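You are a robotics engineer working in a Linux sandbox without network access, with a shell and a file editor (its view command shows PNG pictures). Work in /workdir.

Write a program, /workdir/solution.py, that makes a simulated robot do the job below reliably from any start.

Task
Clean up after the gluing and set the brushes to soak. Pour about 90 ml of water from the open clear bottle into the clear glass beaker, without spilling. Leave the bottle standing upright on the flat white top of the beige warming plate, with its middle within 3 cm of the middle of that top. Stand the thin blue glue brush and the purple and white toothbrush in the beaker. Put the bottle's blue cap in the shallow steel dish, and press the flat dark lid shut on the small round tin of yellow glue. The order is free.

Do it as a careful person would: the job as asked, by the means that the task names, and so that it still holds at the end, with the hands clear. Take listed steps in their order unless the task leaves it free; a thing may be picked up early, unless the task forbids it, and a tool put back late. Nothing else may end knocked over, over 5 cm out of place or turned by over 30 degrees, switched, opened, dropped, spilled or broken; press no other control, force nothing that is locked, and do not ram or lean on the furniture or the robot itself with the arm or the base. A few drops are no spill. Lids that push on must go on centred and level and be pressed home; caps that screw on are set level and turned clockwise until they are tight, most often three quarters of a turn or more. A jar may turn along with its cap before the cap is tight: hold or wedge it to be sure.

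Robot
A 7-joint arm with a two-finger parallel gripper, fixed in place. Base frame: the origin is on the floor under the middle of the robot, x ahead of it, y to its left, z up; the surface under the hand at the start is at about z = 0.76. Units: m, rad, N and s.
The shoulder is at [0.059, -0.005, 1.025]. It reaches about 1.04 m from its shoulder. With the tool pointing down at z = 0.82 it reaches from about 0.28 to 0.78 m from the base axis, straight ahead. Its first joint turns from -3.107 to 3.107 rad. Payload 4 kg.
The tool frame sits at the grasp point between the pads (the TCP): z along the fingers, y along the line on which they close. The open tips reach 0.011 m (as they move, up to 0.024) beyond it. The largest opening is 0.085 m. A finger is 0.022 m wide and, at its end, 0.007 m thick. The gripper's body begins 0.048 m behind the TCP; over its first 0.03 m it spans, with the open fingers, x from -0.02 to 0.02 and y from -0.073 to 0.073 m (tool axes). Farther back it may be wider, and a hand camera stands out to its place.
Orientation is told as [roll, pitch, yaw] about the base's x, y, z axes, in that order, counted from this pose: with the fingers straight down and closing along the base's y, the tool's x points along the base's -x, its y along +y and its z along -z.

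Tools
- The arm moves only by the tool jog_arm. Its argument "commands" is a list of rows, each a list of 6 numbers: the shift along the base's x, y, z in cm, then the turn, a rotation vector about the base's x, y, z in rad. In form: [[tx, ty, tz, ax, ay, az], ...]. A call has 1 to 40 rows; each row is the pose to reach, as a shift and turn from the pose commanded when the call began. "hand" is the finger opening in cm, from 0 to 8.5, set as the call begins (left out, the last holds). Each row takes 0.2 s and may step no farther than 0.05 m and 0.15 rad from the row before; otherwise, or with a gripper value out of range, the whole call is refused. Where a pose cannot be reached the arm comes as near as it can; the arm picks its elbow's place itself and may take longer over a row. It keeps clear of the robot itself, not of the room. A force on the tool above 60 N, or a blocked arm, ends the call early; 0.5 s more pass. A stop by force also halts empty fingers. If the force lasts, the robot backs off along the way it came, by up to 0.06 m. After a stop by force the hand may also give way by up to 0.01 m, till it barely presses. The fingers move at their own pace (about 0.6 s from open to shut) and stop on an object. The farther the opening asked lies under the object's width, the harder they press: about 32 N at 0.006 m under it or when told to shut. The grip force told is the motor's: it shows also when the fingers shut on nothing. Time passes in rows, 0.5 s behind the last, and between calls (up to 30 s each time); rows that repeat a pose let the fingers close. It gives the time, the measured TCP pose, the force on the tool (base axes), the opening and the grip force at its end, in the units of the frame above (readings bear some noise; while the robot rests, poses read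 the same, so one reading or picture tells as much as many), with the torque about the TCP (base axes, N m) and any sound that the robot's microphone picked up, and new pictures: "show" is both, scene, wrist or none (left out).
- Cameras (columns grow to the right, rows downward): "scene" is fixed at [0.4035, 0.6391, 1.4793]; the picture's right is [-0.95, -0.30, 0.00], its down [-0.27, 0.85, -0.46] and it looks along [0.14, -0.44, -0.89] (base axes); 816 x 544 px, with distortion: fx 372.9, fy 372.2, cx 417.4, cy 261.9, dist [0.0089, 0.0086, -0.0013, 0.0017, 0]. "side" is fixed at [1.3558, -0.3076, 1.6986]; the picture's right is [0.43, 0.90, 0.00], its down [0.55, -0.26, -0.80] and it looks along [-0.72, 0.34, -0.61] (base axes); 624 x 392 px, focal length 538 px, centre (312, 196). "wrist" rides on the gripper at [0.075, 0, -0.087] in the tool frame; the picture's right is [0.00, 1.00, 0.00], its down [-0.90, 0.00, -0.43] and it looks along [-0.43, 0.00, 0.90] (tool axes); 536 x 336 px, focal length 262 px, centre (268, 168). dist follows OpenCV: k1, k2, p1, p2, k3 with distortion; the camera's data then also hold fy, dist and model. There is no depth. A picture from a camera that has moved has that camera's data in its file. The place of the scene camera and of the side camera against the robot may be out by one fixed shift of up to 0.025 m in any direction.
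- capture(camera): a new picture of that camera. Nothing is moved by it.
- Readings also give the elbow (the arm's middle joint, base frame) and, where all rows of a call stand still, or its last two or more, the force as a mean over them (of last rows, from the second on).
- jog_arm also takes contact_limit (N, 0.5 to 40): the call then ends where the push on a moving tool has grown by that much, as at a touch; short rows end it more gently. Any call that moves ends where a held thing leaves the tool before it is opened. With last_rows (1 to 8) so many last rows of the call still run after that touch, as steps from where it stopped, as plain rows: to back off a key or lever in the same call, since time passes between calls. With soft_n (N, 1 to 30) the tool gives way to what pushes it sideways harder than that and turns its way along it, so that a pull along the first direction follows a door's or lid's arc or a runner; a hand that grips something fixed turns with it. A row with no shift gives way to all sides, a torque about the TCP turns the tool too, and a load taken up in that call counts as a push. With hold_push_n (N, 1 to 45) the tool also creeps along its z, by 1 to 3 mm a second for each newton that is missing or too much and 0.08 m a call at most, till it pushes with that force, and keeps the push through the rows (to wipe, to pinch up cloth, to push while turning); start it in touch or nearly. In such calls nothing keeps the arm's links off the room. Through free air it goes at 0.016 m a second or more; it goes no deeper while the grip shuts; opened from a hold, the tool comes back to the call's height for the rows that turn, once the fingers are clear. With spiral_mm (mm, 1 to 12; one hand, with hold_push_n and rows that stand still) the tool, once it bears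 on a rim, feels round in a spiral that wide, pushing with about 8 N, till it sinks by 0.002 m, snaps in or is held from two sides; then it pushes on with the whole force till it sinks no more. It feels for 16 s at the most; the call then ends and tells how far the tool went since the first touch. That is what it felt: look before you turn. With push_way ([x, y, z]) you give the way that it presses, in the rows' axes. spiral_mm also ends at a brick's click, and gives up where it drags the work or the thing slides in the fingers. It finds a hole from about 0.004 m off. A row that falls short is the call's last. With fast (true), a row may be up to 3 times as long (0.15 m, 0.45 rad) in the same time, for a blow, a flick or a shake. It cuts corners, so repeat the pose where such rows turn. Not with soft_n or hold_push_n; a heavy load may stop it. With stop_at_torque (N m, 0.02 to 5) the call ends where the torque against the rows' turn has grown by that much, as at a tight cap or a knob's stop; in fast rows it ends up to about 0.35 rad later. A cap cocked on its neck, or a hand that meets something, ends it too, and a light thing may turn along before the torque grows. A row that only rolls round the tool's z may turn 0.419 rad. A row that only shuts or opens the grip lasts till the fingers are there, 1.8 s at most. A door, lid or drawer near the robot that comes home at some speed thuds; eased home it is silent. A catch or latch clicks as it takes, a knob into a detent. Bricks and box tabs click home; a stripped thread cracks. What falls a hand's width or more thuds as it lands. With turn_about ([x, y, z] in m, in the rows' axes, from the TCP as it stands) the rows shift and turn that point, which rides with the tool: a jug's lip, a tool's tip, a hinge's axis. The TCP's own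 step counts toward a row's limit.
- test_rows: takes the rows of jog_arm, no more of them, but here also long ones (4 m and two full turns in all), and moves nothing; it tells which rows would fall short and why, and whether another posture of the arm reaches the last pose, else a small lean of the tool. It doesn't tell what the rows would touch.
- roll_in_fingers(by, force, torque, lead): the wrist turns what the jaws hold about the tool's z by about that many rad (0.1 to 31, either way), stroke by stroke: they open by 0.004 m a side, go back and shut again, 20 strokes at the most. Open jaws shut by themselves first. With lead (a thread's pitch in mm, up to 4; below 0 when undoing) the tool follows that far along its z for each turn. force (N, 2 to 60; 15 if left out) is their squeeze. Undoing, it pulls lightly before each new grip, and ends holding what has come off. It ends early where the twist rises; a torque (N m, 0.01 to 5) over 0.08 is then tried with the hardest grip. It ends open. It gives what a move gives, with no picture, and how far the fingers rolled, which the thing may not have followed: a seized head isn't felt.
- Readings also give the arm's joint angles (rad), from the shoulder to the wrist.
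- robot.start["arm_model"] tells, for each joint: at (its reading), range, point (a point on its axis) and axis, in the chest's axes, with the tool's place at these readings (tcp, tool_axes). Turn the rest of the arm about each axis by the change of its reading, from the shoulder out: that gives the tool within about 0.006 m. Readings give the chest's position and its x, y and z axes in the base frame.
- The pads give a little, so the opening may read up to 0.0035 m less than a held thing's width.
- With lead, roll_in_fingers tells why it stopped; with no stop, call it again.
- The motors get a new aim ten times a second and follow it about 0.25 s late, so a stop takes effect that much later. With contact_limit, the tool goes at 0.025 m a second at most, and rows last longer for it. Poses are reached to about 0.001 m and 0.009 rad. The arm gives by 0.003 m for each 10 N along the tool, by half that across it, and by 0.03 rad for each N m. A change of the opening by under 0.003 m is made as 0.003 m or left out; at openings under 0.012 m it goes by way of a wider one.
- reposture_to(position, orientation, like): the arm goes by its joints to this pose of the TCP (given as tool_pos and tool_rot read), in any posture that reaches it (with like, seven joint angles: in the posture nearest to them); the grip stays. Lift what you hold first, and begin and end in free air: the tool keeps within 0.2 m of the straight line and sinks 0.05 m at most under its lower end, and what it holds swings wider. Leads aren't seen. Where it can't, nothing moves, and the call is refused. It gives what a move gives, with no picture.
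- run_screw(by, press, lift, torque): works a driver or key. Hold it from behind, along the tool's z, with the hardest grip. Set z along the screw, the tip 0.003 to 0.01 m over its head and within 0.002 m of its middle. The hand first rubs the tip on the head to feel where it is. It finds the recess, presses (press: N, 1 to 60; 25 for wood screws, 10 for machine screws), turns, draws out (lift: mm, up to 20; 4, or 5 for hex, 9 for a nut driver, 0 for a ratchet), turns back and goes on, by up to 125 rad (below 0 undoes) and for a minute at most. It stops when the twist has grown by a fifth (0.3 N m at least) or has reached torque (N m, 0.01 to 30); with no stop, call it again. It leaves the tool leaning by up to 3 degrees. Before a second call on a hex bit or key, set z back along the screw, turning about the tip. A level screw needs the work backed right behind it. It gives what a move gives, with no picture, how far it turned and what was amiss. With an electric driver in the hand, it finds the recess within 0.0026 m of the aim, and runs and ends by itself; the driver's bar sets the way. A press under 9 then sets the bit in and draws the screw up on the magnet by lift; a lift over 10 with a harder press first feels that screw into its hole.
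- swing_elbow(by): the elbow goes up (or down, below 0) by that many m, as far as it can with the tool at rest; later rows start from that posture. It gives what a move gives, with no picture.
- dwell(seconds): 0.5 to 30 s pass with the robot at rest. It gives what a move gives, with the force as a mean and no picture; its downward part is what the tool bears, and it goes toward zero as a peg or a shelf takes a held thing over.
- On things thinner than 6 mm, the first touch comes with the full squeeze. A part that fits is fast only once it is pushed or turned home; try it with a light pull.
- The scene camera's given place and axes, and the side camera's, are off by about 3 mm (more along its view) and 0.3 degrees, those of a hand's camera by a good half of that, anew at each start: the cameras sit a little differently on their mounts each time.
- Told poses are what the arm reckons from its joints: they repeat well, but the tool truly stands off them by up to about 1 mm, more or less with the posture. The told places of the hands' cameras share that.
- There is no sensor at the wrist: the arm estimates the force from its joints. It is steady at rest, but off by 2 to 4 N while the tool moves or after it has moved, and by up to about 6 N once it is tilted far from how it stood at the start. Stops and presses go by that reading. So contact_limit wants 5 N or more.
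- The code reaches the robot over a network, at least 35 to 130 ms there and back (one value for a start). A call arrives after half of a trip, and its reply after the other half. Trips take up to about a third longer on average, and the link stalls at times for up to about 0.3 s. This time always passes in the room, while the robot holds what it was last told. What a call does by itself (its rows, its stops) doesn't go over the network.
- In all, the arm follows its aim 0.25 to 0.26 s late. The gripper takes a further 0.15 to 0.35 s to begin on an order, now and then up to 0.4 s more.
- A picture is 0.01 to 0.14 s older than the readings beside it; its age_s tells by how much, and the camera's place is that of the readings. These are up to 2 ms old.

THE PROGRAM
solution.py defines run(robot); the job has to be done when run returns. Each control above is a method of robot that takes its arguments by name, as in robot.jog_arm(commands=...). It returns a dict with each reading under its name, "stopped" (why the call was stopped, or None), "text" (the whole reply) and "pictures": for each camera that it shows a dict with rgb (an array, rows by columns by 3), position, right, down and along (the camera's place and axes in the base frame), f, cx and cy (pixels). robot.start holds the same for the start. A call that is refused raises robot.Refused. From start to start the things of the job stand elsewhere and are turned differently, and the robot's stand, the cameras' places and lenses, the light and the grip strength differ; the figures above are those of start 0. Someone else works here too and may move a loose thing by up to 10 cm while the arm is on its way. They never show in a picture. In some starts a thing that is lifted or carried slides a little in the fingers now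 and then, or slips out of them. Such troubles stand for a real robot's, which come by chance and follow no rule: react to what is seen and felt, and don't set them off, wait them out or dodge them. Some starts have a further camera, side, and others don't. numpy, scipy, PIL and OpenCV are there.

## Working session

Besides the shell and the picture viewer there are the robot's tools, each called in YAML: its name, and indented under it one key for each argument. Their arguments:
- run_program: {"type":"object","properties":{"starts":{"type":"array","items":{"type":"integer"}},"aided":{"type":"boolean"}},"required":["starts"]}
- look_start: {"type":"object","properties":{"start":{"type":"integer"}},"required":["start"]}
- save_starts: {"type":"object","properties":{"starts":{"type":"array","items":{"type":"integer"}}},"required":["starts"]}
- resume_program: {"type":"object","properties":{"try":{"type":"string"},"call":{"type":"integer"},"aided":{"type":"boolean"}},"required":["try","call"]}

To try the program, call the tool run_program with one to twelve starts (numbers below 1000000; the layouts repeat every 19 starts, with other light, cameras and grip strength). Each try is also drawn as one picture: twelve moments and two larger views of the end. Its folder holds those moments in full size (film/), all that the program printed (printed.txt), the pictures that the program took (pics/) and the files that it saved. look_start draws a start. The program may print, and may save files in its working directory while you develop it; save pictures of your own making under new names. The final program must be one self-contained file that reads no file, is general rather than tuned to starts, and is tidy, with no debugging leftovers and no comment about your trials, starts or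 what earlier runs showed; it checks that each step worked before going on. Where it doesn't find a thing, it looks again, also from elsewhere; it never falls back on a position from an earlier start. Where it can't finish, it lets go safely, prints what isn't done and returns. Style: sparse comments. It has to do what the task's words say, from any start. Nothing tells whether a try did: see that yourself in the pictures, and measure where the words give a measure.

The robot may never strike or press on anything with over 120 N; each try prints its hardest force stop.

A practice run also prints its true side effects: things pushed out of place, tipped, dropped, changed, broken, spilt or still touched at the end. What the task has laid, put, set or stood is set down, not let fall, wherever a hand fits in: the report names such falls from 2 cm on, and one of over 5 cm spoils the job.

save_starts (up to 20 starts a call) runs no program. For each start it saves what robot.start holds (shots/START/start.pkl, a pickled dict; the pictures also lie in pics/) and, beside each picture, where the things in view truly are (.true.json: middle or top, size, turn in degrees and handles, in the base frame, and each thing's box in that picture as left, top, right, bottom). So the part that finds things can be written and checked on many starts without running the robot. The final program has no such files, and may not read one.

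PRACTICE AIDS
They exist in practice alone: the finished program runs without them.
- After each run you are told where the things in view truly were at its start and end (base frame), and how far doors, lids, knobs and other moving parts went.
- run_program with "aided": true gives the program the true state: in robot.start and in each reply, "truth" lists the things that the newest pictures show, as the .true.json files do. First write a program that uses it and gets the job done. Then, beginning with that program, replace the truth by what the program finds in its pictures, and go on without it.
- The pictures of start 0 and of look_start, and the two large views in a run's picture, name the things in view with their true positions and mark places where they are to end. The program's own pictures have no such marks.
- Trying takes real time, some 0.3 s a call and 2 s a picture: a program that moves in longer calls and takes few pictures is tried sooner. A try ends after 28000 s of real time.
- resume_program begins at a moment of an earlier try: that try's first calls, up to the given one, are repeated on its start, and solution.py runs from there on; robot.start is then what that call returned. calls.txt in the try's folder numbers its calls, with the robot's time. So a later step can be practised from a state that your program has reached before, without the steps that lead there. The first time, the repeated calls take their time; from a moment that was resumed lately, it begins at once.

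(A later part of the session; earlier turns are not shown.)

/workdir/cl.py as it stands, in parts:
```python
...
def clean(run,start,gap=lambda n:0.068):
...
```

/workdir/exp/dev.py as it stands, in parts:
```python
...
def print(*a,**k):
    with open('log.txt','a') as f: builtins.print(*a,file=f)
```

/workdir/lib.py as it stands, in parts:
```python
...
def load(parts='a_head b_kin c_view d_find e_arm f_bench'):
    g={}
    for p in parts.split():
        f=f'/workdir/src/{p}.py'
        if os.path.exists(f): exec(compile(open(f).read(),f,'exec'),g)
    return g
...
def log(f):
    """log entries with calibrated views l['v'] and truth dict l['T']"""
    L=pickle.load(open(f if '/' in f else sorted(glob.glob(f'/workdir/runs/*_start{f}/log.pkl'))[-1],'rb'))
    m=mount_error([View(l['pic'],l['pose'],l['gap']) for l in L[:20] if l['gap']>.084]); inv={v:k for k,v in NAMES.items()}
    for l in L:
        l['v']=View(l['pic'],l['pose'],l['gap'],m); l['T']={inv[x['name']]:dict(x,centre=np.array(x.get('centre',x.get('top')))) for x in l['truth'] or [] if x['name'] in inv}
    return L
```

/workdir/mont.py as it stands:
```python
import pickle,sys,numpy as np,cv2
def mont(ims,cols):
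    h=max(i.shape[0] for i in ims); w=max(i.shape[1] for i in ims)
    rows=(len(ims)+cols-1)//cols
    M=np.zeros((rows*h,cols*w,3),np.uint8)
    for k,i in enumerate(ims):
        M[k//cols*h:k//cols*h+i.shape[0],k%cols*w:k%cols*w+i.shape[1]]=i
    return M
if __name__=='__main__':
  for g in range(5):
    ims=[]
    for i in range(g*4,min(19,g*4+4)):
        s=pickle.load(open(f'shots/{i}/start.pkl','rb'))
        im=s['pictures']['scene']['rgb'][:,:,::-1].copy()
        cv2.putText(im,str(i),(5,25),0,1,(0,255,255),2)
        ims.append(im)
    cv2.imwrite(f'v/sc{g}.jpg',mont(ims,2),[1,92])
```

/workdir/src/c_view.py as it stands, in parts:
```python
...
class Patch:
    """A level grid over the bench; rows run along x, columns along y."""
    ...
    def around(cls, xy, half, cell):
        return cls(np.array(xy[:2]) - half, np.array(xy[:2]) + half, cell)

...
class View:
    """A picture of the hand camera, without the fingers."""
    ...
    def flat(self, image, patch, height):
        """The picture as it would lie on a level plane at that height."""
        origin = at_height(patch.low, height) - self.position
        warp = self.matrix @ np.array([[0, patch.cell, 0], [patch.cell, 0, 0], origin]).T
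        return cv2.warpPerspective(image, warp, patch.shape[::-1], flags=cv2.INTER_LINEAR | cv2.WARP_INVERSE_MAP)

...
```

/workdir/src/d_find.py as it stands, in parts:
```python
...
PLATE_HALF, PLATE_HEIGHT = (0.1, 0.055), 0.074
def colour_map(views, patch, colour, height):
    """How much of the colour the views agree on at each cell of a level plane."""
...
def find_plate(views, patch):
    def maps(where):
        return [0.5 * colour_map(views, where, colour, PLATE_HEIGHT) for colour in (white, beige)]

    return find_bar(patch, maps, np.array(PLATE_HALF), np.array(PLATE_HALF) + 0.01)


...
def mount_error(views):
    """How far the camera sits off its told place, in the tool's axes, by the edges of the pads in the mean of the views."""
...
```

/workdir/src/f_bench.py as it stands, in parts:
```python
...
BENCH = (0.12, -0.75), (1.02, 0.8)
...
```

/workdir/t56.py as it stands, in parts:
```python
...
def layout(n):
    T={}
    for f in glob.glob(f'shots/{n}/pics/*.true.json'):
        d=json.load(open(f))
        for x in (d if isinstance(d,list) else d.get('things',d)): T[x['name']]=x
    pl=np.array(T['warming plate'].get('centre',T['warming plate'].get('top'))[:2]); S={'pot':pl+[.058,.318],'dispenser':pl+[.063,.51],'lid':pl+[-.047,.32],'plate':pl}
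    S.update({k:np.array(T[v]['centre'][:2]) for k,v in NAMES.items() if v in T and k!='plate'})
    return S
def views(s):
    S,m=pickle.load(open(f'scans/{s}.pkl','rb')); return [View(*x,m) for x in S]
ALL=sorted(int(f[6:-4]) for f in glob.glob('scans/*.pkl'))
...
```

```bash
cd /workdir && cat solution.py | sed -n 1400,1770p
```

```text
        self.trail = [above]
        self.go(lifted, step=0.01)
        self.retreat()
        self.refit(self.look())

    def tilted(self, head, tilt):
        """The tool pose for the bottle as it is held now, raised where the hand would come near the rim."""
        pose = self.carrying(bottle_over(self.spots["beaker"].xy, head, tilt))
        return raised(pose, np.clip(0.007 - self.room.hand_clearance(pose, hand_balls(self.gap)), 0, 0.03))

    def tilt(self, head, start, end, pace):
        self.go(*[self.tilted(head, tilt) for tilt in np.linspace(start, end, int(abs(end - start) / pace) + 2)[1:]])

    def watch(self):
        """A view that shows the bottle in the fingers and the beaker in its place."""
        view = self.look()
        self.refit(view)
        outline = np.r_[circle(0.021, 0.136), circle(0.036, 0.09), circle(0.036, 0.0)]
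        if not rim_seen(view.without(placed(self.carried(), outline)), self.spots["beaker"].xy):
            self.stale.add("beaker")
            raise Failed("the beaker has left its place")
        return view

    def flowing(self):
        first = self.look()
        self.robot.dwell(seconds=1)
        return stirring(first, self.watch(), placed(self.carried(), LIP)) > 10

    def pour_some(self, head):
        """Tilts till the water runs, then on by a little less than the bottle's shape says is wanted."""
        now = tilt_for(self.left + 25) if self.left else 1.0
        try:
            self.tilt(head, LOOK_TILT, now, 0.07)
            self.watch()
            while not self.left and now < TILTS[-1]:
                before, now = now, tilt_for(volume_at(now) - 15)
                self.tilt(head, before, now, 0.025)
                if self.flowing():
                    self.left = volume_at(now) + 7
            had, amount = self.left or VOLUMES[-1], np.interp(WANTED_ML - self.poured, [5, 30, 90], [2, 25, 63])
            end = min(tilt_for(had - amount), tilt_for(had) + amount / LEAST_ML_PER_RAD)
            self.left = volume_at(end)
            self.poured += had - self.left
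            self.tilt(head, now, end, 0.006)
            self.robot.dwell(seconds=4)
        finally:
            self.tilt(head, np.arccos(self.carried()[1][2, 2]), LOOK_TILT, 0.07)

    def pour(self):
        if self.standing:
            raise Failed("a brush stands in the way")
        self.need("bottle", "beaker")
        self.pick_bottle(to_pour=True)
        head, side, twist = grid(HEADS, [-1, 1], TWISTS)
        index, (rise, *_) = self.approach("beaker", lambda: (self.pourings(self.held, head, side, twist), 0.15 * np.abs(twist)))
        beside, before, least, self.held = self.pose, self.view, self.poured, spun(self.held, twist[index])
        self.refit(before)
        for _ in range(5):
            self.step_to(rise, self.tilted(head[index] + twist[index], LOOK_TILT), step=0.025)
            self.pour_some(head[index] + twist[index])
            self.go(rise, beside, step=0.025)
            del self.trail[-2:]
            self.robot.dwell(seconds=1)
            held, expected = self.held, self.poured
            self.poured = gauge(before, self.watch(), self.spots["beaker"].xy, least)
            if self.held is not held:
                self.left += max(expected - self.poured, 0)
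            if self.poured > WANTED_ML - 5 or self.left < VOLUMES[-1] + 0.1:
                break
            self.left = self.left if self.poured > 10 else None
        self.retreat()
        if not self.enough_poured():
            raise Failed("too little water has come out")

    def enough_poured(self):
        return self.poured > WANTED_ML - 12

    def park_bottle(self):
        if self.plate is None:
            raise Failed("the warming plate is nowhere to be seen")
        if not self.load:
            self.pick_bottle(to_pour=False)
        self.set_down(Spot(self.plate, lift=PLATE_HEIGHT))

    def bottle_parked(self):
        if self.load or self.plate is None or self.lying("bottle"):
            return False
        views = self.inspect(at_height(self.plate, 0.12))
        score, _, xy = find_plate(views, Patch.around(self.plate, 0.2, 0.003))
        self.plate = xy if score > 0.5 else self.plate
        seen = self.detect("bottle", views, Patch.around(self.plate, 0.14, 0.0015), 0.1, PLATE_HEIGHT)
        return seen and norm(self.spots["bottle"].xy - self.plate) < 0.022

    # ---- cap and lid

    def nudge(self, xy, axis):
        """Tips the cap flat from its side."""
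        way, side, lean = grid([axis, axis + np.pi], [-np.pi / 2, np.pi / 2], [0.0, 0.2, 0.4, 0.6])
        place, frame = pinch(xy, way + side, lean, 0.0, 0.034)
        first, last = ((place + ahead * heading(way), frame) for ahead in (-0.033, 0.01))
        crowded = self.room.clearance(at_height(xy, 0.02) + 0.037 * heading(way)[:, None], 0.025, ["cap"]) < 0
        legs = [Leg(pose, hand_balls(0.0), ["cap"]) for pose in (self.overhead(first), raised(first, 0.05), first, last)]
        _, (_, hover, *push) = self.set_out(legs, lean + crowded)
        self.spots["cap"] = Spot(xy)
        self.stale.add("cap")
        self.grip(0.0)
        self.step_to(hover)
        self.attempt(*push, step=0.005, contact_limit=9)
        self.go(raised(self.pose, 0.05))
        self.retreat()
        self.grip(OPEN)

    def retrieve_cap(self):
        """Looks for the lost cap, which may have rolled off and lie on its side."""
        kind = ROUND["cap"]
        try:
            self.search("cap")
            xy = self.spots["cap"].xy
        except Failed:
            xy = find_rolled(self.scan(self.scan_poses()), Patch(*BENCH, 0.003), kind)[2]
        views, near = self.inspect(at_height(xy, 0.03)), Patch.around(xy, 0.07, 0.0015)
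        score, axis, xy = find_rolled(views, near, kind)
        if score > max(0.6, round_score(views, near, kind).max()):
            self.nudge(xy, axis)

    def stow_cap(self):
        if not self.known("cap"):
            self.retrieve_cap()
        self.need("cap", "dish")
        down = self.fetch("cap", 0.009, "dish", DISH_FLOOR, 0.24)
        self.step_to(raised(down, 0.05))
        self.touch_down(down)
        self.release(Spot(self.spots["dish"].xy, lift=DISH_FLOOR))
        self.retreat()

    def cap_stowed(self):
        if self.lying("cap"):
            return False
        views = self.revisit("dish", 0.02)
        return self.detect("cap", views, Patch.around(self.spots["dish"].xy, 0.055, 0.0015), lift=DISH_FLOOR)

    def hookings(self, xy, head):
        """Legs that hook one side of the tilted lid over the rim, draw the tin snug into it and lay the lid level."""
        way, scale = grid(np.arange(4) * np.pi / 2, [1.0, 0.65, 0.35])
        legs = []
        for ahead, height, tilt in (0.006, 0.03, 0.17), (0.006, -0.0035, 0.17), (-0.003, -0.0035, 0.17), (-0.0045, -0.004, 0):
            frame = about_z(head + way) @ about_y(scale * tilt)
            edge = at_height(xy, TIN_RIM + height) + (SKIRT + scale * ahead)[:, None] * heading(head + way)
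            pose = self.carrying((edge - SKIRT * frame[..., 0], frame @ about_z(-way)))
            legs.append(Leg(pose, hand_balls(self.gap), ["tin"]) if legs else Leg(pose, self.balls()))
        return legs, 0.3 * (way == 0) + 1.5 * (1 - scale) ** 2

    def seat_lid(self):
        """Lays the lid over the tin's rim, from another side where it doesn't sink."""
        head = bearing(compose(self.fetch("lid", 0.0015, "tin", TIN_RIM, 0.17), self.held)[1][:, 0])
        beside, tried = self.pose, []
        for _ in range(4):
            self.refit(self.view)
            legs, cost = self.hookings(fit_ring(self.view, self.spots["tin"].xy, *ROUND["tin"].rings[0][:2]), head)
            index, (_, *poses) = self.set_out(legs, cost + np.bincount(tried, minlength=len(cost)), steady=True)
            self.trail += [beside, raised(poses[-1], 0.05)]
            self.attempt(*poses, raised(poses[-1], -0.007), step=0.002, angle=0.03)
            self.check_hold()
            if "snap" in self.heard or self.carried()[0][2] < TABLE + TIN_RIM - 0.0032:
                return
            tried.append(index)
            self.go(self.trail.pop(), self.trail.pop(), step=0.015)
            if not self.confirm("tin"):
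                break
        raise Failed("the lid doesn't go over the tin's rim")

    def press_lid(self):
        """Presses on the middle of the lid with shut fingers."""
        head, lean = grid(HEADS, [0.0, 0.2, 0.4, 0.6])

        def plan():
            top = pinch(self.spots["lid"].xy, head, lean, 0.0, LID_SEAT + ROUND["lid"].height)
            return [Leg(pose, hand_balls(0.05), ["lid", "tin"]) for pose in (self.overhead(top), raised(top, 0.06), top)], lean

        self.grip(OPEN)
        _, (top,) = self.approach("lid", plan)
        self.grip(0.0)
        self.step_to(raised(top, 0.014), step=0.02)
        for depth in 0.012, 0.018, 0.024, 0.03:
            self.attempt(raised(top, -depth), step=0.002)
            self.shut = "snap" in self.heard or self.last["force"][2] > 27 and self.measured()[0][2] < top[0][2]
            if self.shut or self.last["force"][2] > 30:
                break
        self.retreat()

    def shut_tin(self):
        self.need("lid", "tin")
        self.heard = ""
        self.seat_lid()
        self.attempt(raised(self.pose, -0.009), step=0.002)
        self.shut, xy = "snap" in self.heard, self.carried()[0][:2]
        self.note("tin", Spot(xy))
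        self.go(raised(self.measured(), 0.0005))
        self.release(Spot(xy, lift=LID_SEAT))
        self.retreat()
        if not self.shut:
            self.press_lid()

    def tin_shut(self):
        if self.lying("lid") or "tin" not in self.spots:
            return False
        xy = self.spots["tin"].xy
        views = self.inspect(at_height(xy, 0.02))
        return self.detect("lid", views, Patch.around(xy, 0.045, 0.001), lift=LID_SEAT) and self.shut

    # ---- brushes

    def stick_grasps(self, name, spot, along, lean, flip):
        kind = STICK[name]
        place, frame = pinch(spot.xy, np.full(len(lean), spot.angle), lean, kind.width, 0.0012)
        grasp = place + along[:, None] * heading(spot.angle), frame @ about_z(flip)
        view = sighting(grasp[1], at_height(spot.xy, 0.0) + 0.065 * heading(spot.angle), 0.23, up=0.1)
        return [Leg(self.overhead(view), hand_balls(OPEN)), Leg(view, hand_balls(OPEN), [name]),
                Leg(raised(grasp, 0.05), hand_balls(0.032), [name]), Leg(grasp, hand_balls(0.03), [name])]

    def end_grasps(self, name, spot):
        """Ways of taking a stick by the end of its handle so that it can be stood in the beaker."""
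        kind = STICK[name]
        along, lean, flip = grid(np.array([0.5, 1.0, 1.6]), np.arange(0.0, 0.8, 0.15), [0.0, np.pi])
        cost = 0.25 * np.abs(lean - 0.5) + 0.03 * flip + 0.08 * np.abs(along - 1)
        legs = self.stick_grasps(name, spot, np.minimum(along * 0.16 * kind.length, kind.length - 0.11), lean, flip)
        return legs, cost, lambda i: self.possible(*self.dips(name, compose(inverse(take(legs[-1].pose, i)), place_at(name, spot))))

    def any_grasps(self, name, spot):
        along, lean, flip = grid(np.arange(0.015, STICK[name].handle + 0.02, 0.012), np.arange(-0.9, 0.95, 0.15), [0.0, np.pi])
        return self.stick_grasps(name, spot, along, lean, flip), 0.1 * np.abs(lean) + 2 * np.abs(along - 0.06)

    def pick_stick(self, name, grasps):
        self.grip(OPEN)
        _, (hover, grasp) = self.approach(name, lambda: grasps(name, self.spots[name]))
        self.grip(0.03)
        self.step_to(hover)
        self.close_on(name, grasp)
        self.retreat()
        self.check_hold()

    def lay_handy(self, name):
        """Lays the held stick on a free place among the other things, from which it can be taken by its end."""
        length = STICK[name].length
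        corners = cv2.convexHull(np.float32(np.concatenate(self.ground)))
        x, y, angle = grid(*[np.arange(a, b, 0.025) for a, b in zip(corners.min(0)[0], corners.max(0)[0])], HEADS[::2])
        middle = np.c_[x, y, np.full(len(x), TABLE + 0.006)]
        points = middle[:, None] + np.linspace(-0.5, 0.5, 12)[:, None] * length * heading(angle)[:, None]
        inside = np.array([min(cv2.pointPolygonTest(corners, tuple(p[i, :2]), True) for i in (0, -1)) for p in points])
        free = (inside > 0) & (self.room.clearance(points, 0.007) > 0.01)
        ends, angle = points[free, 0], angle[free]
        cost = 0.2 * np.abs(wrap(angle - bearing(ends))) + 0.5 * np.abs(norm(ends[:, :2]) - 0.5)
        found = []
        for index, _, _, score in self.ways(self.settings((ends, about_z(angle))), cost) if free.any() else ():
            spot = Spot(ends[index, :2], angle[index])
            ease = self.ease(*self.end_grasps(name, spot))
            found += [(score + ease, spot)] if ease > IMPOSSIBLE else []
            if len(found) == 12:
                break
        for _, spot in sorted(found, key=lambda f: -f[0]):
            with suppress(NoWay):
                return self.set_down(spot)
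        raise NoWay(f"there is no better place for the {name}")

    def dips(self, name, held):
        """Ways of standing a stick in the beaker, bristles down."""
        kind, xy = STICK[name], self.spots["beaker"].xy
        head, slant, aside = grid(HEADS, [0.05, 0.2, 0.35], [-0.015, 0.015] if self.standing else [0.0])
        balls, empty = with_load(hand_balls(kind.width), name, held), hand_balls(0.03)
        frame = about_z(head) @ about_y(np.pi / 2 - slant)
        tip = at_height(xy, 0.006) + 0.04 * slant[:, None] * heading(head) + aside[:, None] * heading(head + np.pi / 2)
        down = compose((tip - kind.length * frame[..., 0], frame), inverse(held))
        cost = -0.3 * slant
        for other in self.standing.values():
            shaft = tip[:, None] - np.linspace(0, kind.length, 12)[:, None] * frame[:, None, :, 0]
            offset = shaft[:, :, None] - (other + np.r_[xy, 0])
            cost = cost + 30 * np.maximum(0.016 - np.hypot(norm(offset[..., :2]), np.maximum(offset[..., 2], 0)).min((1, 2)), 0)
        view = sighting(hand_frame(bearing(down[1][..., 1]) + np.pi / 2, CAMERA_TILT), at_height(xy, 0.095), 0.26, 0.32, 0.1)
        hover, away = raised(down, 0.115 + 0.035 * len(self.standing)), backed(down, 0.04)
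        return [Leg(self.overhead(view), balls, [name]), Leg(view, balls, [name]), Leg(hover, balls, [name]),
                Leg(down, empty), Leg(away, empty), Leg(raised(away, 0.115), empty)], cost

    def soak(self, name):
        self.need(name, "beaker")
        if not self.possible(*self.end_grasps(name, self.spots[name])):
            self.pick_stick(name, self.any_grasps)
            self.lay_handy(name)
        self.pick_stick(name, self.end_grasps)
        _, (hover, down, _, above) = self.approach("beaker", lambda: self.dips(name, self.held))
        self.step_to(hover)
        self.check_hold()
        self.step_to(raised(down, 0.1), step=0.02)
        self.attempt(down, step=0.004, contact_limit=6)
        self.check_hold()
        if self.measured()[0][2] > down[0][2] + 0.025:
            raise Failed(f"the {name} doesn't go into the beaker")
        self.release(None)
        self.stale.add(name)
        self.trail[-1:] = [above]
        self.go(backed(self.pose, 0.04), step=0.015)
        self.retreat()

    def stands(self, name, views):
        xy = self.spots["beaker"].xy
        score, points = find_standing(views, xy, STICK[name])
        self.standing.pop(name, None)
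        if score > 0.6:
            self.standing[name] = points - np.r_[xy, 0]
            self.room.cylinders[name] = [(p[:2], 0.008, p[2] - TABLE + 0.004) for p in points[12::2]]
        return name in self.standing

    def soaking(self, name):
        if self.lying(name):
            return False
        self.need("beaker")
        views = self.inspect(at_height(self.spots["beaker"].xy, 0.08))
        return self.stands(name, views) or self.stands(name, self.revisit("beaker", 0.08))

    # ---- the whole

    def steps(self):
        """Each step with its check."""
        steps = {"pour the water": (self.pour, self.enough_poured),
                 "park the bottle": (self.park_bottle, self.bottle_parked),
                 "put the cap in the dish": (self.stow_cap, self.cap_stowed),
                 "shut the tin": (self.shut_tin, self.tin_shut)}
        for name in STICK:
            steps[f"stand the {name} in the beaker"] = partial(self.soak, name), partial(self.soaking, name)
        return steps

    def tried(self, action, title):
        """False if the action fails or says so."""
        try:
            result = action()
            return result is None or bool(result)
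        except (Failed, ValueError, self.robot.Refused) as trouble:
            print(f"{title}: {trouble}")
            self.recover()
            if isinstance(trouble, NoWay):
                self.room.leeway = min(self.room.leeway + 0.003, 0.006)
            return False

    def work(self):
        """Goes through the steps till all are found done in one round. Returns those that are not."""
        for tries in (3, 2, 1, 0):
            undone = []
            for title, (action, check) in self.steps().items():
                self.room.leeway = 0.0
                if not self.tried(check, title):
                    undone.append(title)
                    waits = title.startswith("stand") and tries > 1 and not self.enough_poured()
                    for _ in range(0 if waits else tries):
                        self.tried(action, title)
                        if self.tried(check, title):
                            break
            if not undone:
                break
        return undone


def run(robot):
    job = Job(robot)
    undone = job.work() if job.tried(job.survey, "look round") else list(job.steps())
    print("Not done: " + "; ".join(undone) if undone else "The job is done.")
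```

View /workdir/runs/025_start70010/film.png

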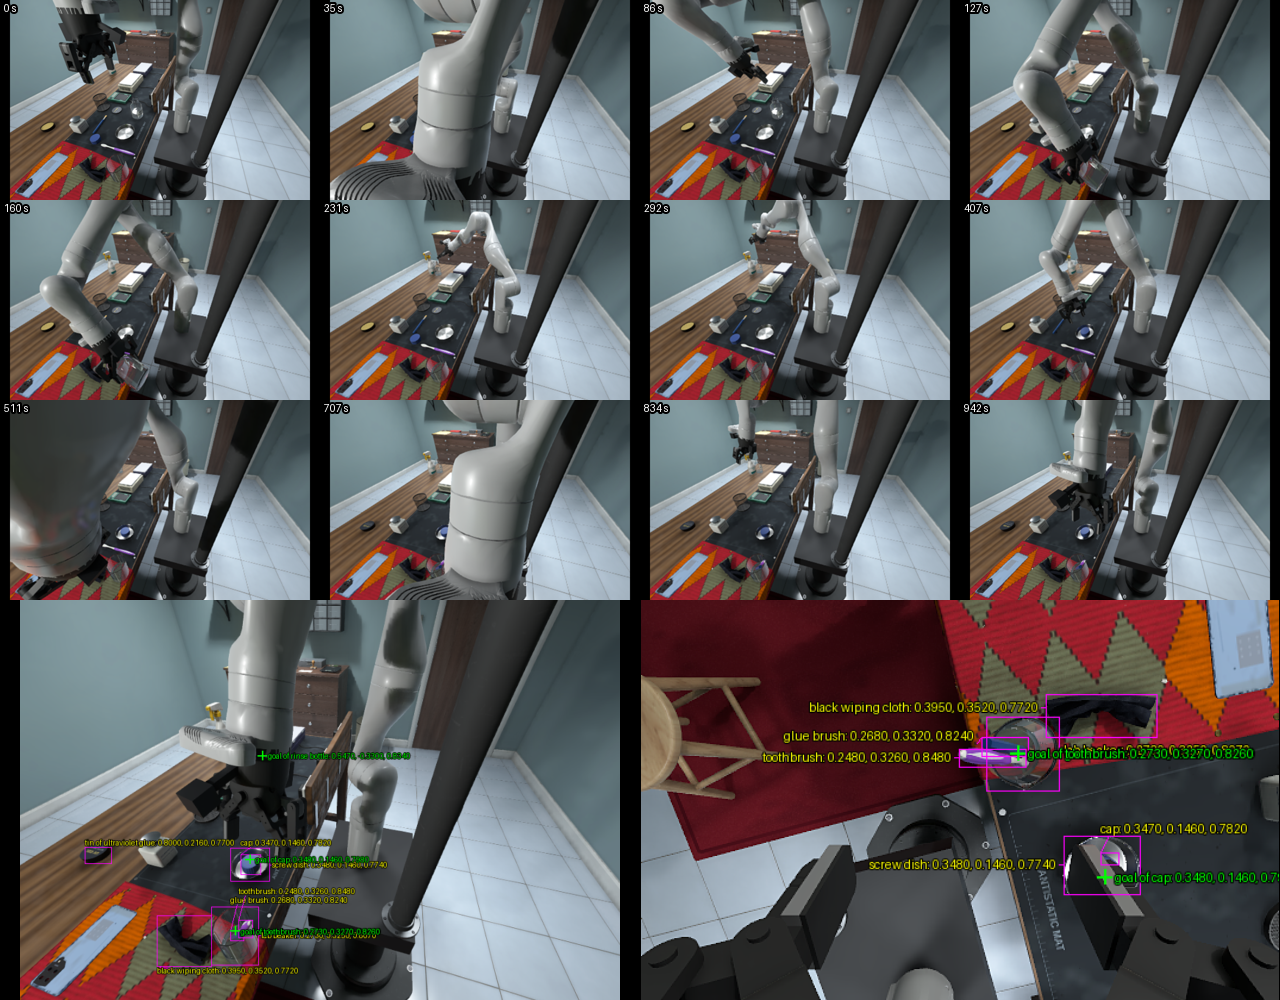

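```bash
cd /workdir && cat cl.py lib.py cv.py; sed -n 1,140p runs/025_start70010/calls.txt | cut -c1-170
```

```text
"""views of a clean run, with the tool pose rebuilt from the camera's data"""
from lib import *
import json
from cv import pics
def clean(run,start,gap=lambda n:0.068):
    out={}
    for n,f in pics(run,start).items():
        j=json.load(open(f[:-3]+'json')); j['rgb']=cv2.imread(f)[:,:,::-1].copy()
        A=np.array([j['right'],j['down'],j['along']]); u,_,vt=np.linalg.svd(A.T@CAMERA_AXES); R=u@vt
        out[n]=(j,(np.array(j['position'])-R@CAMERA_AT,R))
    first=[n for n in out][:20]
    m=mount_error([View(*out[n],.085) for n in first])
    return {n:View(*out[n],.085 if n in first else gap(n),m) for n in out}
import pickle,glob,os,sys,time
import numpy as np
def load(parts='a_head b_kin c_view d_find e_arm f_bench'):
    g={}
    for p in parts.split():
        f=f'/workdir/src/{p}.py'
        if os.path.exists(f): exec(compile(open(f).read(),f,'exec'),g)
    return g
G=load(); globals().update({k:v for k,v in G.items() if not k.startswith('__')})
NAMES=dict(bottle='rinse bottle',beaker='lab beaker',cap='cap',dish='screw dish',tin='tin of ultraviolet glue',lid='glue tin lid',pot='tool pot',plate='warming plate')
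NAMES.update({'glue brush':'glue brush','toothbrush':'toothbrush'})
def scan(f,n=None):
    L=pickle.load(open(f,'rb'))[:n]; T={}
    for l in L:
        for x in l['truth'] or []: T.setdefault(x['name'],dict(x,centre=x.get('centre',x.get('top'))))
    return [View(l['pic'],l['pose'],l['gap']) for l in L],{k:T[v] for k,v in NAMES.items() if v in T}
SCANS=sorted(glob.glob('/workdir/runs/009_*/log.pkl'))
OLD=sorted(glob.glob('/workdir/runs/007_*/log.pkl'))
def log(f):
    """log entries with calibrated views l['v'] and truth dict l['T']"""
    L=pickle.load(open(f if '/' in f else sorted(glob.glob(f'/workdir/runs/*_start{f}/log.pkl'))[-1],'rb'))
    m=mount_error([View(l['pic'],l['pose'],l['gap']) for l in L[:20] if l['gap']>.084]); inv={v:k for k,v in NAMES.items()}
    for l in L:
        l['v']=View(l['pic'],l['pose'],l['gap'],m); l['T']={inv[x['name']]:dict(x,centre=np.array(x.get('centre',x.get('top')))) for x in l['truth'] or [] if x['name'] in inv}
    return L
"""cv.py RUN START cols scale call... : pictures of a clean run by call number"""
import sys,cv2,glob,json
from mont import mont
def pics(run,start):
    d=f'runs/{run}_start{start}'
    calls=[int(l.split()[0]) for l in open(d+'/calls.txt') if 'capture' in l]
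    return dict(zip(calls,sorted(glob.glob(d+'/pics/*_wrist.png'))[1:]))
if __name__=='__main__':
    P=pics(*sys.argv[1:3]); ims=[]; sc=float(sys.argv[4])
    for n in map(int,sys.argv[5:]):
        im=cv2.resize(cv2.imread(P[n]),None,fx=sc,fy=sc,interpolation=cv2.INTER_CUBIC); cv2.putText(im,str(n),(5,20),0,0.6,(0,255,255),1); ims.append(im)
    cv2.imwrite('v/s.jpg',mont(ims,int(sys.argv[3])),[1,93])
1 7.6 s reposture_to
2 7.7 s capture
3 9.2 s reposture_to
4 9.3 s capture
5 11.1 s reposture_to
6 11.2 s capture
7 13.3 s reposture_to
8 13.4 s capture
9 16.0 s reposture_to
10 16.1 s capture
11 18.4 s reposture_to
12 18.5 s capture
13 20.2 s reposture_to
14 20.3 s capture
15 22.3 s reposture_to
16 22.4 s capture
17 24.0 s reposture_to
18 24.1 s capture
19 25.8 s reposture_to
20 25.9 s capture
21 27.5 s reposture_to
22 27.6 s capture
23 29.2 s reposture_to
24 29.3 s capture
25 31.0 s reposture_to
26 31.1 s capture
27 32.8 s reposture_to
28 32.9 s capture
29 34.6 s reposture_to
30 34.7 s capture
31 37.4 s reposture_to
32 37.5 s capture
33 39.9 s reposture_to
34 40.0 s capture
35 41.6 s reposture_to
36 41.7 s capture
37 43.5 s reposture_to
38 43.6 s capture
39 45.2 s reposture_to
40 45.3 s capture
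41 66.5 s jog_arm
42 85.7 s reposture_to
43 87.8 s jog_arm
44 87.9 s capture
45 89.2 s jog_arm
46 89.3 s capture
47 92.3 s jog_arm
48 94.7 s jog_arm
49 96.7 s jog_arm
50 99.1 s jog_arm
51 99.2 s capture
52 105.4 s jog_arm
53 107.0 s jog_arm
54 107.1 s capture
55 110.5 s jog_arm
56 112.9 s jog_arm
57 113.0 s capture
58 115.0 s jog_arm
59 115.1 s capture
60 116.8 s dwell
61 116.8 s capture
62 118.7 s jog_arm
63 118.8 s capture
64 120.4 s dwell
65 120.5 s capture
66 122.3 s jog_arm
67 122.4 s capture
68 124.0 s dwell
69 124.1 s capture
70 125.7 s jog_arm
71 125.8 s capture
72 127.4 s dwell
73 127.5 s capture
74 129.1 s jog_arm
75 129.2 s capture
76 130.8 s dwell
77 130.9 s capture
78 132.4 s jog_arm
79 132.5 s capture
80 134.1 s dwell
81 134.2 s capture
82 135.7 s jog_arm
83 135.8 s capture
84 137.4 s dwell
85 137.5 s capture
86 139.0 s jog_arm
87 139.1 s capture
88 140.7 s dwell
89 140.8 s capture
90 142.5 s jog_arm
91 142.6 s capture
92 144.2 s dwell
93 144.3 s capture
94 145.8 s jog_arm
95 145.9 s capture
96 147.5 s dwell
97 147.6 s capture
98 149.2 s jog_arm
99 149.3 s capture
100 150.9 s dwell
101 151.0 s capture
102 152.5 s jog_arm
103 152.6 s capture
104 154.2 s dwell
105 154.3 s capture
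106 156.0 s jog_arm
107 156.1 s capture
108 157.7 s dwell
109 157.9 s capture
110 159.7 s jog_arm
111 159.8 s capture
112 161.4 s dwell
113 161.5 s capture
114 167.1 s jog_arm
115 171.7 s dwell
116 175.9 s jog_arm
117 178.7 s jog_arm
118 180.3 s dwell
119 180.3 s capture
120 183.5 s jog_arm
121 187.5 s jog_arm
122 187.6 s capture
123 192.5 s jog_arm
124 197.1 s dwell
125 201.3 s jog_arm
126 204.1 s jog_arm
127 205.7 s dwell
128 205.8 s capture
129 207.9 s jog_arm
130 217.8 s jog_arm
131 219.4 s jog_arm
132 221.2 s jog_arm
133 221.3 s capture
134 223.6 s jog_arm
135 226.8 s jog_arm
136 229.0 s jog_arm
137 231.2 s jog_arm
138 232.9 s jog_arm
139 237.5 s reposture_to
140 237.6 s capture
```

```bash
cd /workdir && cat > t80.py <<'E'
from cl import *
from mont import mont
V=clean('025',70010); views=list(V.values())[:20]
P=Patch(*BENCH,0.003)
print(find_plate(views,P))
print(find_plate(views,Patch.around((.547,-.33),.2,.003)))
w,b=[colour_map(views,P,c,PLATE_HEIGHT) for c in (white,beige)]
tot=sum(v.flat(v.rgb*v.free[...,None],P,PLATE_HEIGHT) for v in views); cnt=sum(v.flat(v.free,P,PLATE_HEIGHT) for v in views)
rgb=(tot/np.maximum(cnt,.5)[...,None])[...,::-1]
ims=[rgb.astype(np.uint8)]+[np.dstack([m*255]*3).astype(np.uint8) for m in (w,b,cnt/8)]
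cv2.imwrite('v/s.jpg',mont(ims,2),[1,93])
E
python3 t80.py; cat t56.py
```

```text
(0.5034178495407104, np.float64(0.55), array([ 0.78534959, -0.49567001]))
(0.43714702129364014, np.float64(1.5799999999999998), array([ 0.54518319, -0.31856791]))
"""true score against the best false one, for each thing in each survey"""
from lib import *
import json
def layout(n):
    T={}
    for f in glob.glob(f'shots/{n}/pics/*.true.json'):
        d=json.load(open(f))
        for x in (d if isinstance(d,list) else d.get('things',d)): T[x['name']]=x
    pl=np.array(T['warming plate'].get('centre',T['warming plate'].get('top'))[:2]); S={'pot':pl+[.058,.318],'dispenser':pl+[.063,.51],'lid':pl+[-.047,.32],'plate':pl}
    S.update({k:np.array(T[v]['centre'][:2]) for k,v in NAMES.items() if v in T and k!='plate'})
    return S
def views(s):
    S,m=pickle.load(open(f'scans/{s}.pkl','rb')); return [View(*x,m) for x in S]
ALL=sorted(int(f[6:-4]) for f in glob.glob('scans/*.pkl'))
if __name__=='__main__':
  cv2.setNumThreads(1)
  for s in ALL[int(sys.argv[1])::2]:
    V=views(s); T=layout(s%19); out={}
    for k in sys.argv[2].split(','):
        if k not in T: continue
        if k in STICK:
            P=Patch(*BENCH,.003); kind=STICK[k]; share=colour_map(V,P,kind.colour,.008)
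            inner=np.array([kind.handle,kind.width])/2; a=cv2.morphologyEx(share,cv2.MORPH_CLOSE,cv2.getStructuringElement(cv2.MORPH_ELLIPSE,(3,3)))
            sc=np.max([spread(a,c)-spread(share,f) for c,f in (bar_kernel(P.cell,t,inner,inner+[.01,.006]) for t in np.arange(0,np.pi,.09))],0); r=.11
        else: P=Patch(*BENCH,.0015); sc=round_score(V,P,ROUND[k]); r=.03
        near=norm(P.places()-T[k])<r; xy,f=P.peak(sc*~near); out[k]=(round(float((sc*near).max()),2),round(f,2),(xy-T['plate']).round(2).tolist())
    print(s,s%19,out,flush=True)
```

View /workdir/v/s.jpg

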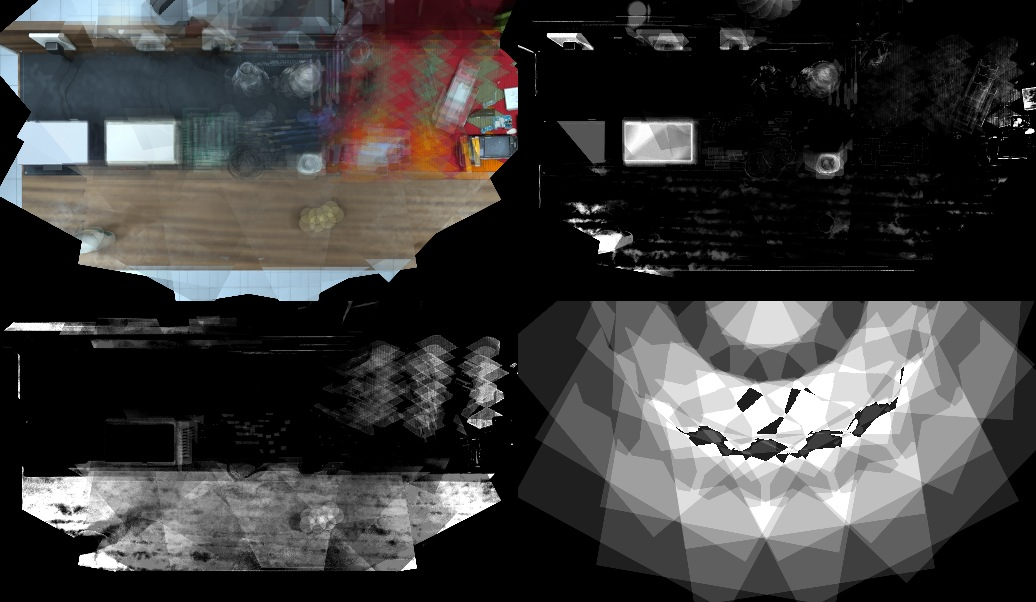

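```bash
cd /workdir && ls scans | wc -l; ls scans | tr '\n' ' '; ls runs | awk -F_ '{print $1}' | uniq -c; grep -l scans/ *.py; du -sh scans runs; df -h . | tail -1
```

```text
42
114.pkl 115.pkl 116.pkl 117.pkl 118.pkl 119.pkl 120.pkl 121.pkl 123.pkl 126.pkl 127.pkl 128.pkl 129.pkl 130.pkl 131.pkl 132.pkl 134.pkl 138.pkl 50000.pkl 50001.pkl 50002.pkl 50003.pkl 50004.pkl 50005.pkl 50006.pkl 50007.pkl 50008.pkl 50009.pkl 50010.pkl 50011.pkl 60000.pkl 60001.pkl 60002.pkl 60003.pkl 60004.pkl 60005.pkl 60006.pkl 60007.pkl 60008.pkl 60009.pkl 60010.pkl 60011.pkl       1 002
      1 003
      1 004
      1 005
      1 006
      4 007
     12 008
      7 009
      1 010
      6 011
      4 012
      4 013
      8 014
      3 015
     10 016
     12 017
     12 018
      1 019
     12 020
     12 021
     12 022
      4 023
      6 024
     12 025
scans.py
t56.py
t57.py
434M	scans
7.9G	runs
/dev/vda        252G   12G   70G  14% /
```

```bash
cd /workdir && cat t55.py t74.py t75.py 2>/dev/null | head -90; cat build.sh b.sh
```

```text
"""t55.py RUN START: survey of a clean run -> rooms/START.pkl and a picture around a thing"""
from t50 import *
from cl import clean
from mont import mont
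def surveyed_clean(run,s):
    V=list(clean(run,s).values())[:20]
    r=Fake(); r.start=pickle.load(open(f'shots/{int(s)%19}/start.pkl','rb')); j=Job(r)
    j.scan=lambda poses:[View(*v.shot) for v in V]
    keep={}; furnish=j.room.furnish
    def f2(p,h): keep.update(p=p,h=h); furnish(p,h)
    j.room.furnish=f2; j.survey(); del j.scan, j.room.furnish
    pickle.dump(({k:tuple(v) for k,v in j.spots.items()},keep['h'],j.plate),open(f'rooms/{s}.pkl','wb'))
    return j,keep['p'],keep['h'],V
if __name__=='__main__':
    j,p,h,V=surveyed_clean(*sys.argv[1:3]); print({k:(v.xy.round(3),round(v.angle,2)) for k,v in j.spots.items()},j.plate)
    xy=j.spots[sys.argv[3]].xy
    ims=[picture(j,p,h,(xy-[.2,.25],xy+[.25,.25]))]
    d=[norm(v.pixels(at_height(xy,.0))-[268,150]) for v in V]
    ims+=[np.uint8(V[i].rgb[...,::-1]) for i in np.argsort(d)[:3]]
    cv2.imwrite('v/s.jpg',mont(ims,2))
from lib import *
import re
rng=np.random.default_rng(0); R=[]
for f in sorted(glob.glob('runs/017_start*/log.pkl')+glob.glob('runs/02*_start*/log.pkl'))[int(sys.argv[1])::2]:
    s=f.split('/')[1]; L=log(f); txt=open(f[:-3]+'txt').read()
    for i,name,n in re.findall(r'  detect (\d+) (bottle|beaker|dish|tin|cap|lid) ([12]) ',txt):
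        i,n=int(i),int(n); l=L[i]
        if name not in l['T'] and not (name=='lid' and 'tin' in l['T']) or i>100: continue
        T=l['T'].get(name,l['T'].get('tin')); xy=T['centre'][:2]; kind=ROUND[name]
        lift={'bottle':.074*(T['centre'][2]>.88),'cap':.008*(T['centre'][2]>.778),'lid':.013*(n==2)}.get(name,0)
        V=[x['v'] for x in L[i-n+1:i+1]]
        if l['load']:
            b=with_load(np.zeros((0,4)),l['load'],l['held']) if 0 else np.c_[placed(l['held'],body_balls(l['load'])[:,:3]),body_balls(l['load'])[:,3]]
            V=[v.without(placed(l['pose'],(b[:,None,:3]+1.1*b[:,None,3:]*np.r_[np.eye(3),-np.eye(3)]).reshape(-1,3))) for v in V]
        P=Patch.around(xy,.17,.001 if n==1 else .0015); sc=round_score(V,P,kind,lift); d=norm(P.places()-xy)
        null=[float((sc*(norm(P.places()-xy-rng.uniform(2*kind.radius+.012,.11+kind.radius)*heading(rng.uniform(0,6.3))[:2])<.012)).max()) for _ in range(6)]
        R.append((name,n,l['load'],l['tag'].split('/')[-1] if n==1 else l['tag'],float((sc*(d<.008)).max()),null,s,i))
pickle.dump(R,open(f'/tmp/m{sys.argv[1]}.pkl','wb'))
from lib import *
R=pickle.load(open('/tmp/m0.pkl','rb'))+pickle.load(open('/tmp/m1.pkl','rb'))
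for k in sorted({(r[0],r[1],str(r[2])) for r in R}):
    g=sorted([r for r in R if (r[0],r[1],str(r[2]))==k],key=lambda r:r[4]); nul=np.concatenate([r[5] for r in g])
    print(k,len(g),'thr %.2f'%(ROUND[k[0]].least+.05*(k[1]==1)),'true',np.round([r[4] for r in g[:5]],2),'med %.2f'%g[len(g)//2][4],'null 50/95/99',np.percentile(nul,[50,95,99]).round(2),g[0][6:])
#!/bin/bash
cd /workdir; cat "$@" > solution.py; python3 -m py_compile solution.py && echo built
#!/bin/bash
cd /workdir; ./build.sh src/[a-z]_*.py exp/dev.py exp/e8.py "$@"
```

```bash
cd /workdir && cat scans.py; cat > scans2.py <<'E'
from cl import *
for d in sorted(glob.glob('runs/02[0-9]_start*')):
    s=d.split('start')[1]; run=d[5:8]
    if os.path.exists(f'scans/{s}.pkl'): continue
    if os.path.exists(d+'/log.pkl'):
        L=pickle.load(open(d+'/log.pkl','rb'))[:20]
        if len(L)<20: continue
        S=[(l['pic'],l['pose'],l['gap']) for l in L]
    else:
        S=[v.shot for v in list(clean(run,int(s)).values())[:20]]
    m=mount_error([View(*x) for x in S]); pickle.dump((S,m),open(f'scans/{s}.pkl','wb')); print(s,end=' ',flush=True)
E
time python3 scans2.py; ls scans | wc -l
```

```text
"""all surveys on disk -> scans/START.pkl (shots of the first round)"""
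from cl import *
os.makedirs('scans',exist_ok=True)
for d in sorted(glob.glob('runs/01[4678]_start*')+glob.glob('runs/0[2-9]?_start*')):
    run,s=d[5:].split('_start')
    if os.path.exists(f'scans/{s}.pkl'): continue
    if os.path.exists(d+'/log.pkl'): S=[(l['pic'],l['pose'],l['gap']) for l in pickle.load(open(d+'/log.pkl','rb')) if l['tag']=='scan/survey'][:20]
    else: S=[v.shot for v in list(clean(run,s).values())[:20]]
    if len(S)>15: pickle.dump((S,mount_error([View(*x) for x in S])),open(f'scans/{s}.pkl','wb'))
61000 61001 61002 61003 61004 61005 61006 61007 61008 61009 62000 62001 62002 62003 62004 62005 62006 62007 62008 62009 63000 63001 63002 63003 63004 63005 63006 63007 63008 63009 63010 63011 63012 63013 63014 63015 63016 70000 70001 70002 70003 70004 70005 70006 70007 70008 70009 70010 70011 91
real	0m17.476s
user	0m13.008s
sys	0m3.844s
```

```bash
cd /workdir && cat > t81.py <<'E'
"""the plate, flattened, in many surveys"""
from t56 import *
from mont import mont
ims=[]
for s in ALL[-42:]:
    V=views(s); T=layout(s%19); P=Patch(T['plate']-[.11,.36],T['plate']+[.11,.17],.002)
    tot=sum(v.flat(v.rgb*v.free[...,None],P,PLATE_HEIGHT) for v in V); cnt=sum(v.flat(v.free,P,PLATE_HEIGHT) for v in V)
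    im=np.ascontiguousarray((tot/np.maximum(cnt,.5)[...,None])[...,::-1].astype(np.uint8)); cv2.putText(im,f'{s}',(2,12),0,.4,(0,255,255),1); ims.append(im)
cv2.imwrite('v/s.jpg',mont(ims,5),[1,93])
E
python3 t81.py; python3 - <<'E'
import json,glob
for f in glob.glob('/workdir/shots/14/pics/*.true.json')[:3]:
    d=json.load(open(f))
    for x in (d if isinstance(d,list) else d.get('things',d)):
        if 'plate' in x['name'] or 'ultra' in x['name'] or 'box' in x['name']: print(x)
E
```

```text
{'name': 'warming plate', 'top': [0.547, -0.33, 0.834], 'size': [0.2, 0.11], 'yaw': -90.0}
{'name': 'tin of ultraviolet glue', 'centre': [0.796, 0.219, 0.77], 'size': [0.06, 0.06, 0.02], 'yaw': 62.0, 'tilt': 0, 'foot_top_z': [0.76, 0.78], 'box': [242, 282, 265, 304]}
{'name': 'warming plate', 'top': [0.547, -0.33, 0.834], 'size': [0.2, 0.11], 'yaw': -90.0}
{'name': 'tin of ultraviolet glue', 'centre': [0.796, 0.219, 0.77], 'size': [0.06, 0.06, 0.02], 'yaw': 62.0, 'tilt': 0, 'foot_top_z': [0.76, 0.78], 'box': [305, 336, 336, 367]}
{'name': 'warming plate', 'top': [0.547, -0.33, 0.834], 'size': [0.2, 0.11], 'yaw': -90.0}
{'name': 'tin of ultraviolet glue', 'centre': [0.796, 0.219, 0.77], 'size': [0.06, 0.06, 0.02], 'yaw': 62.0, 'tilt': 0, 'foot_top_z': [0.76, 0.78], 'box': [227, 266, 257, 288]}
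```

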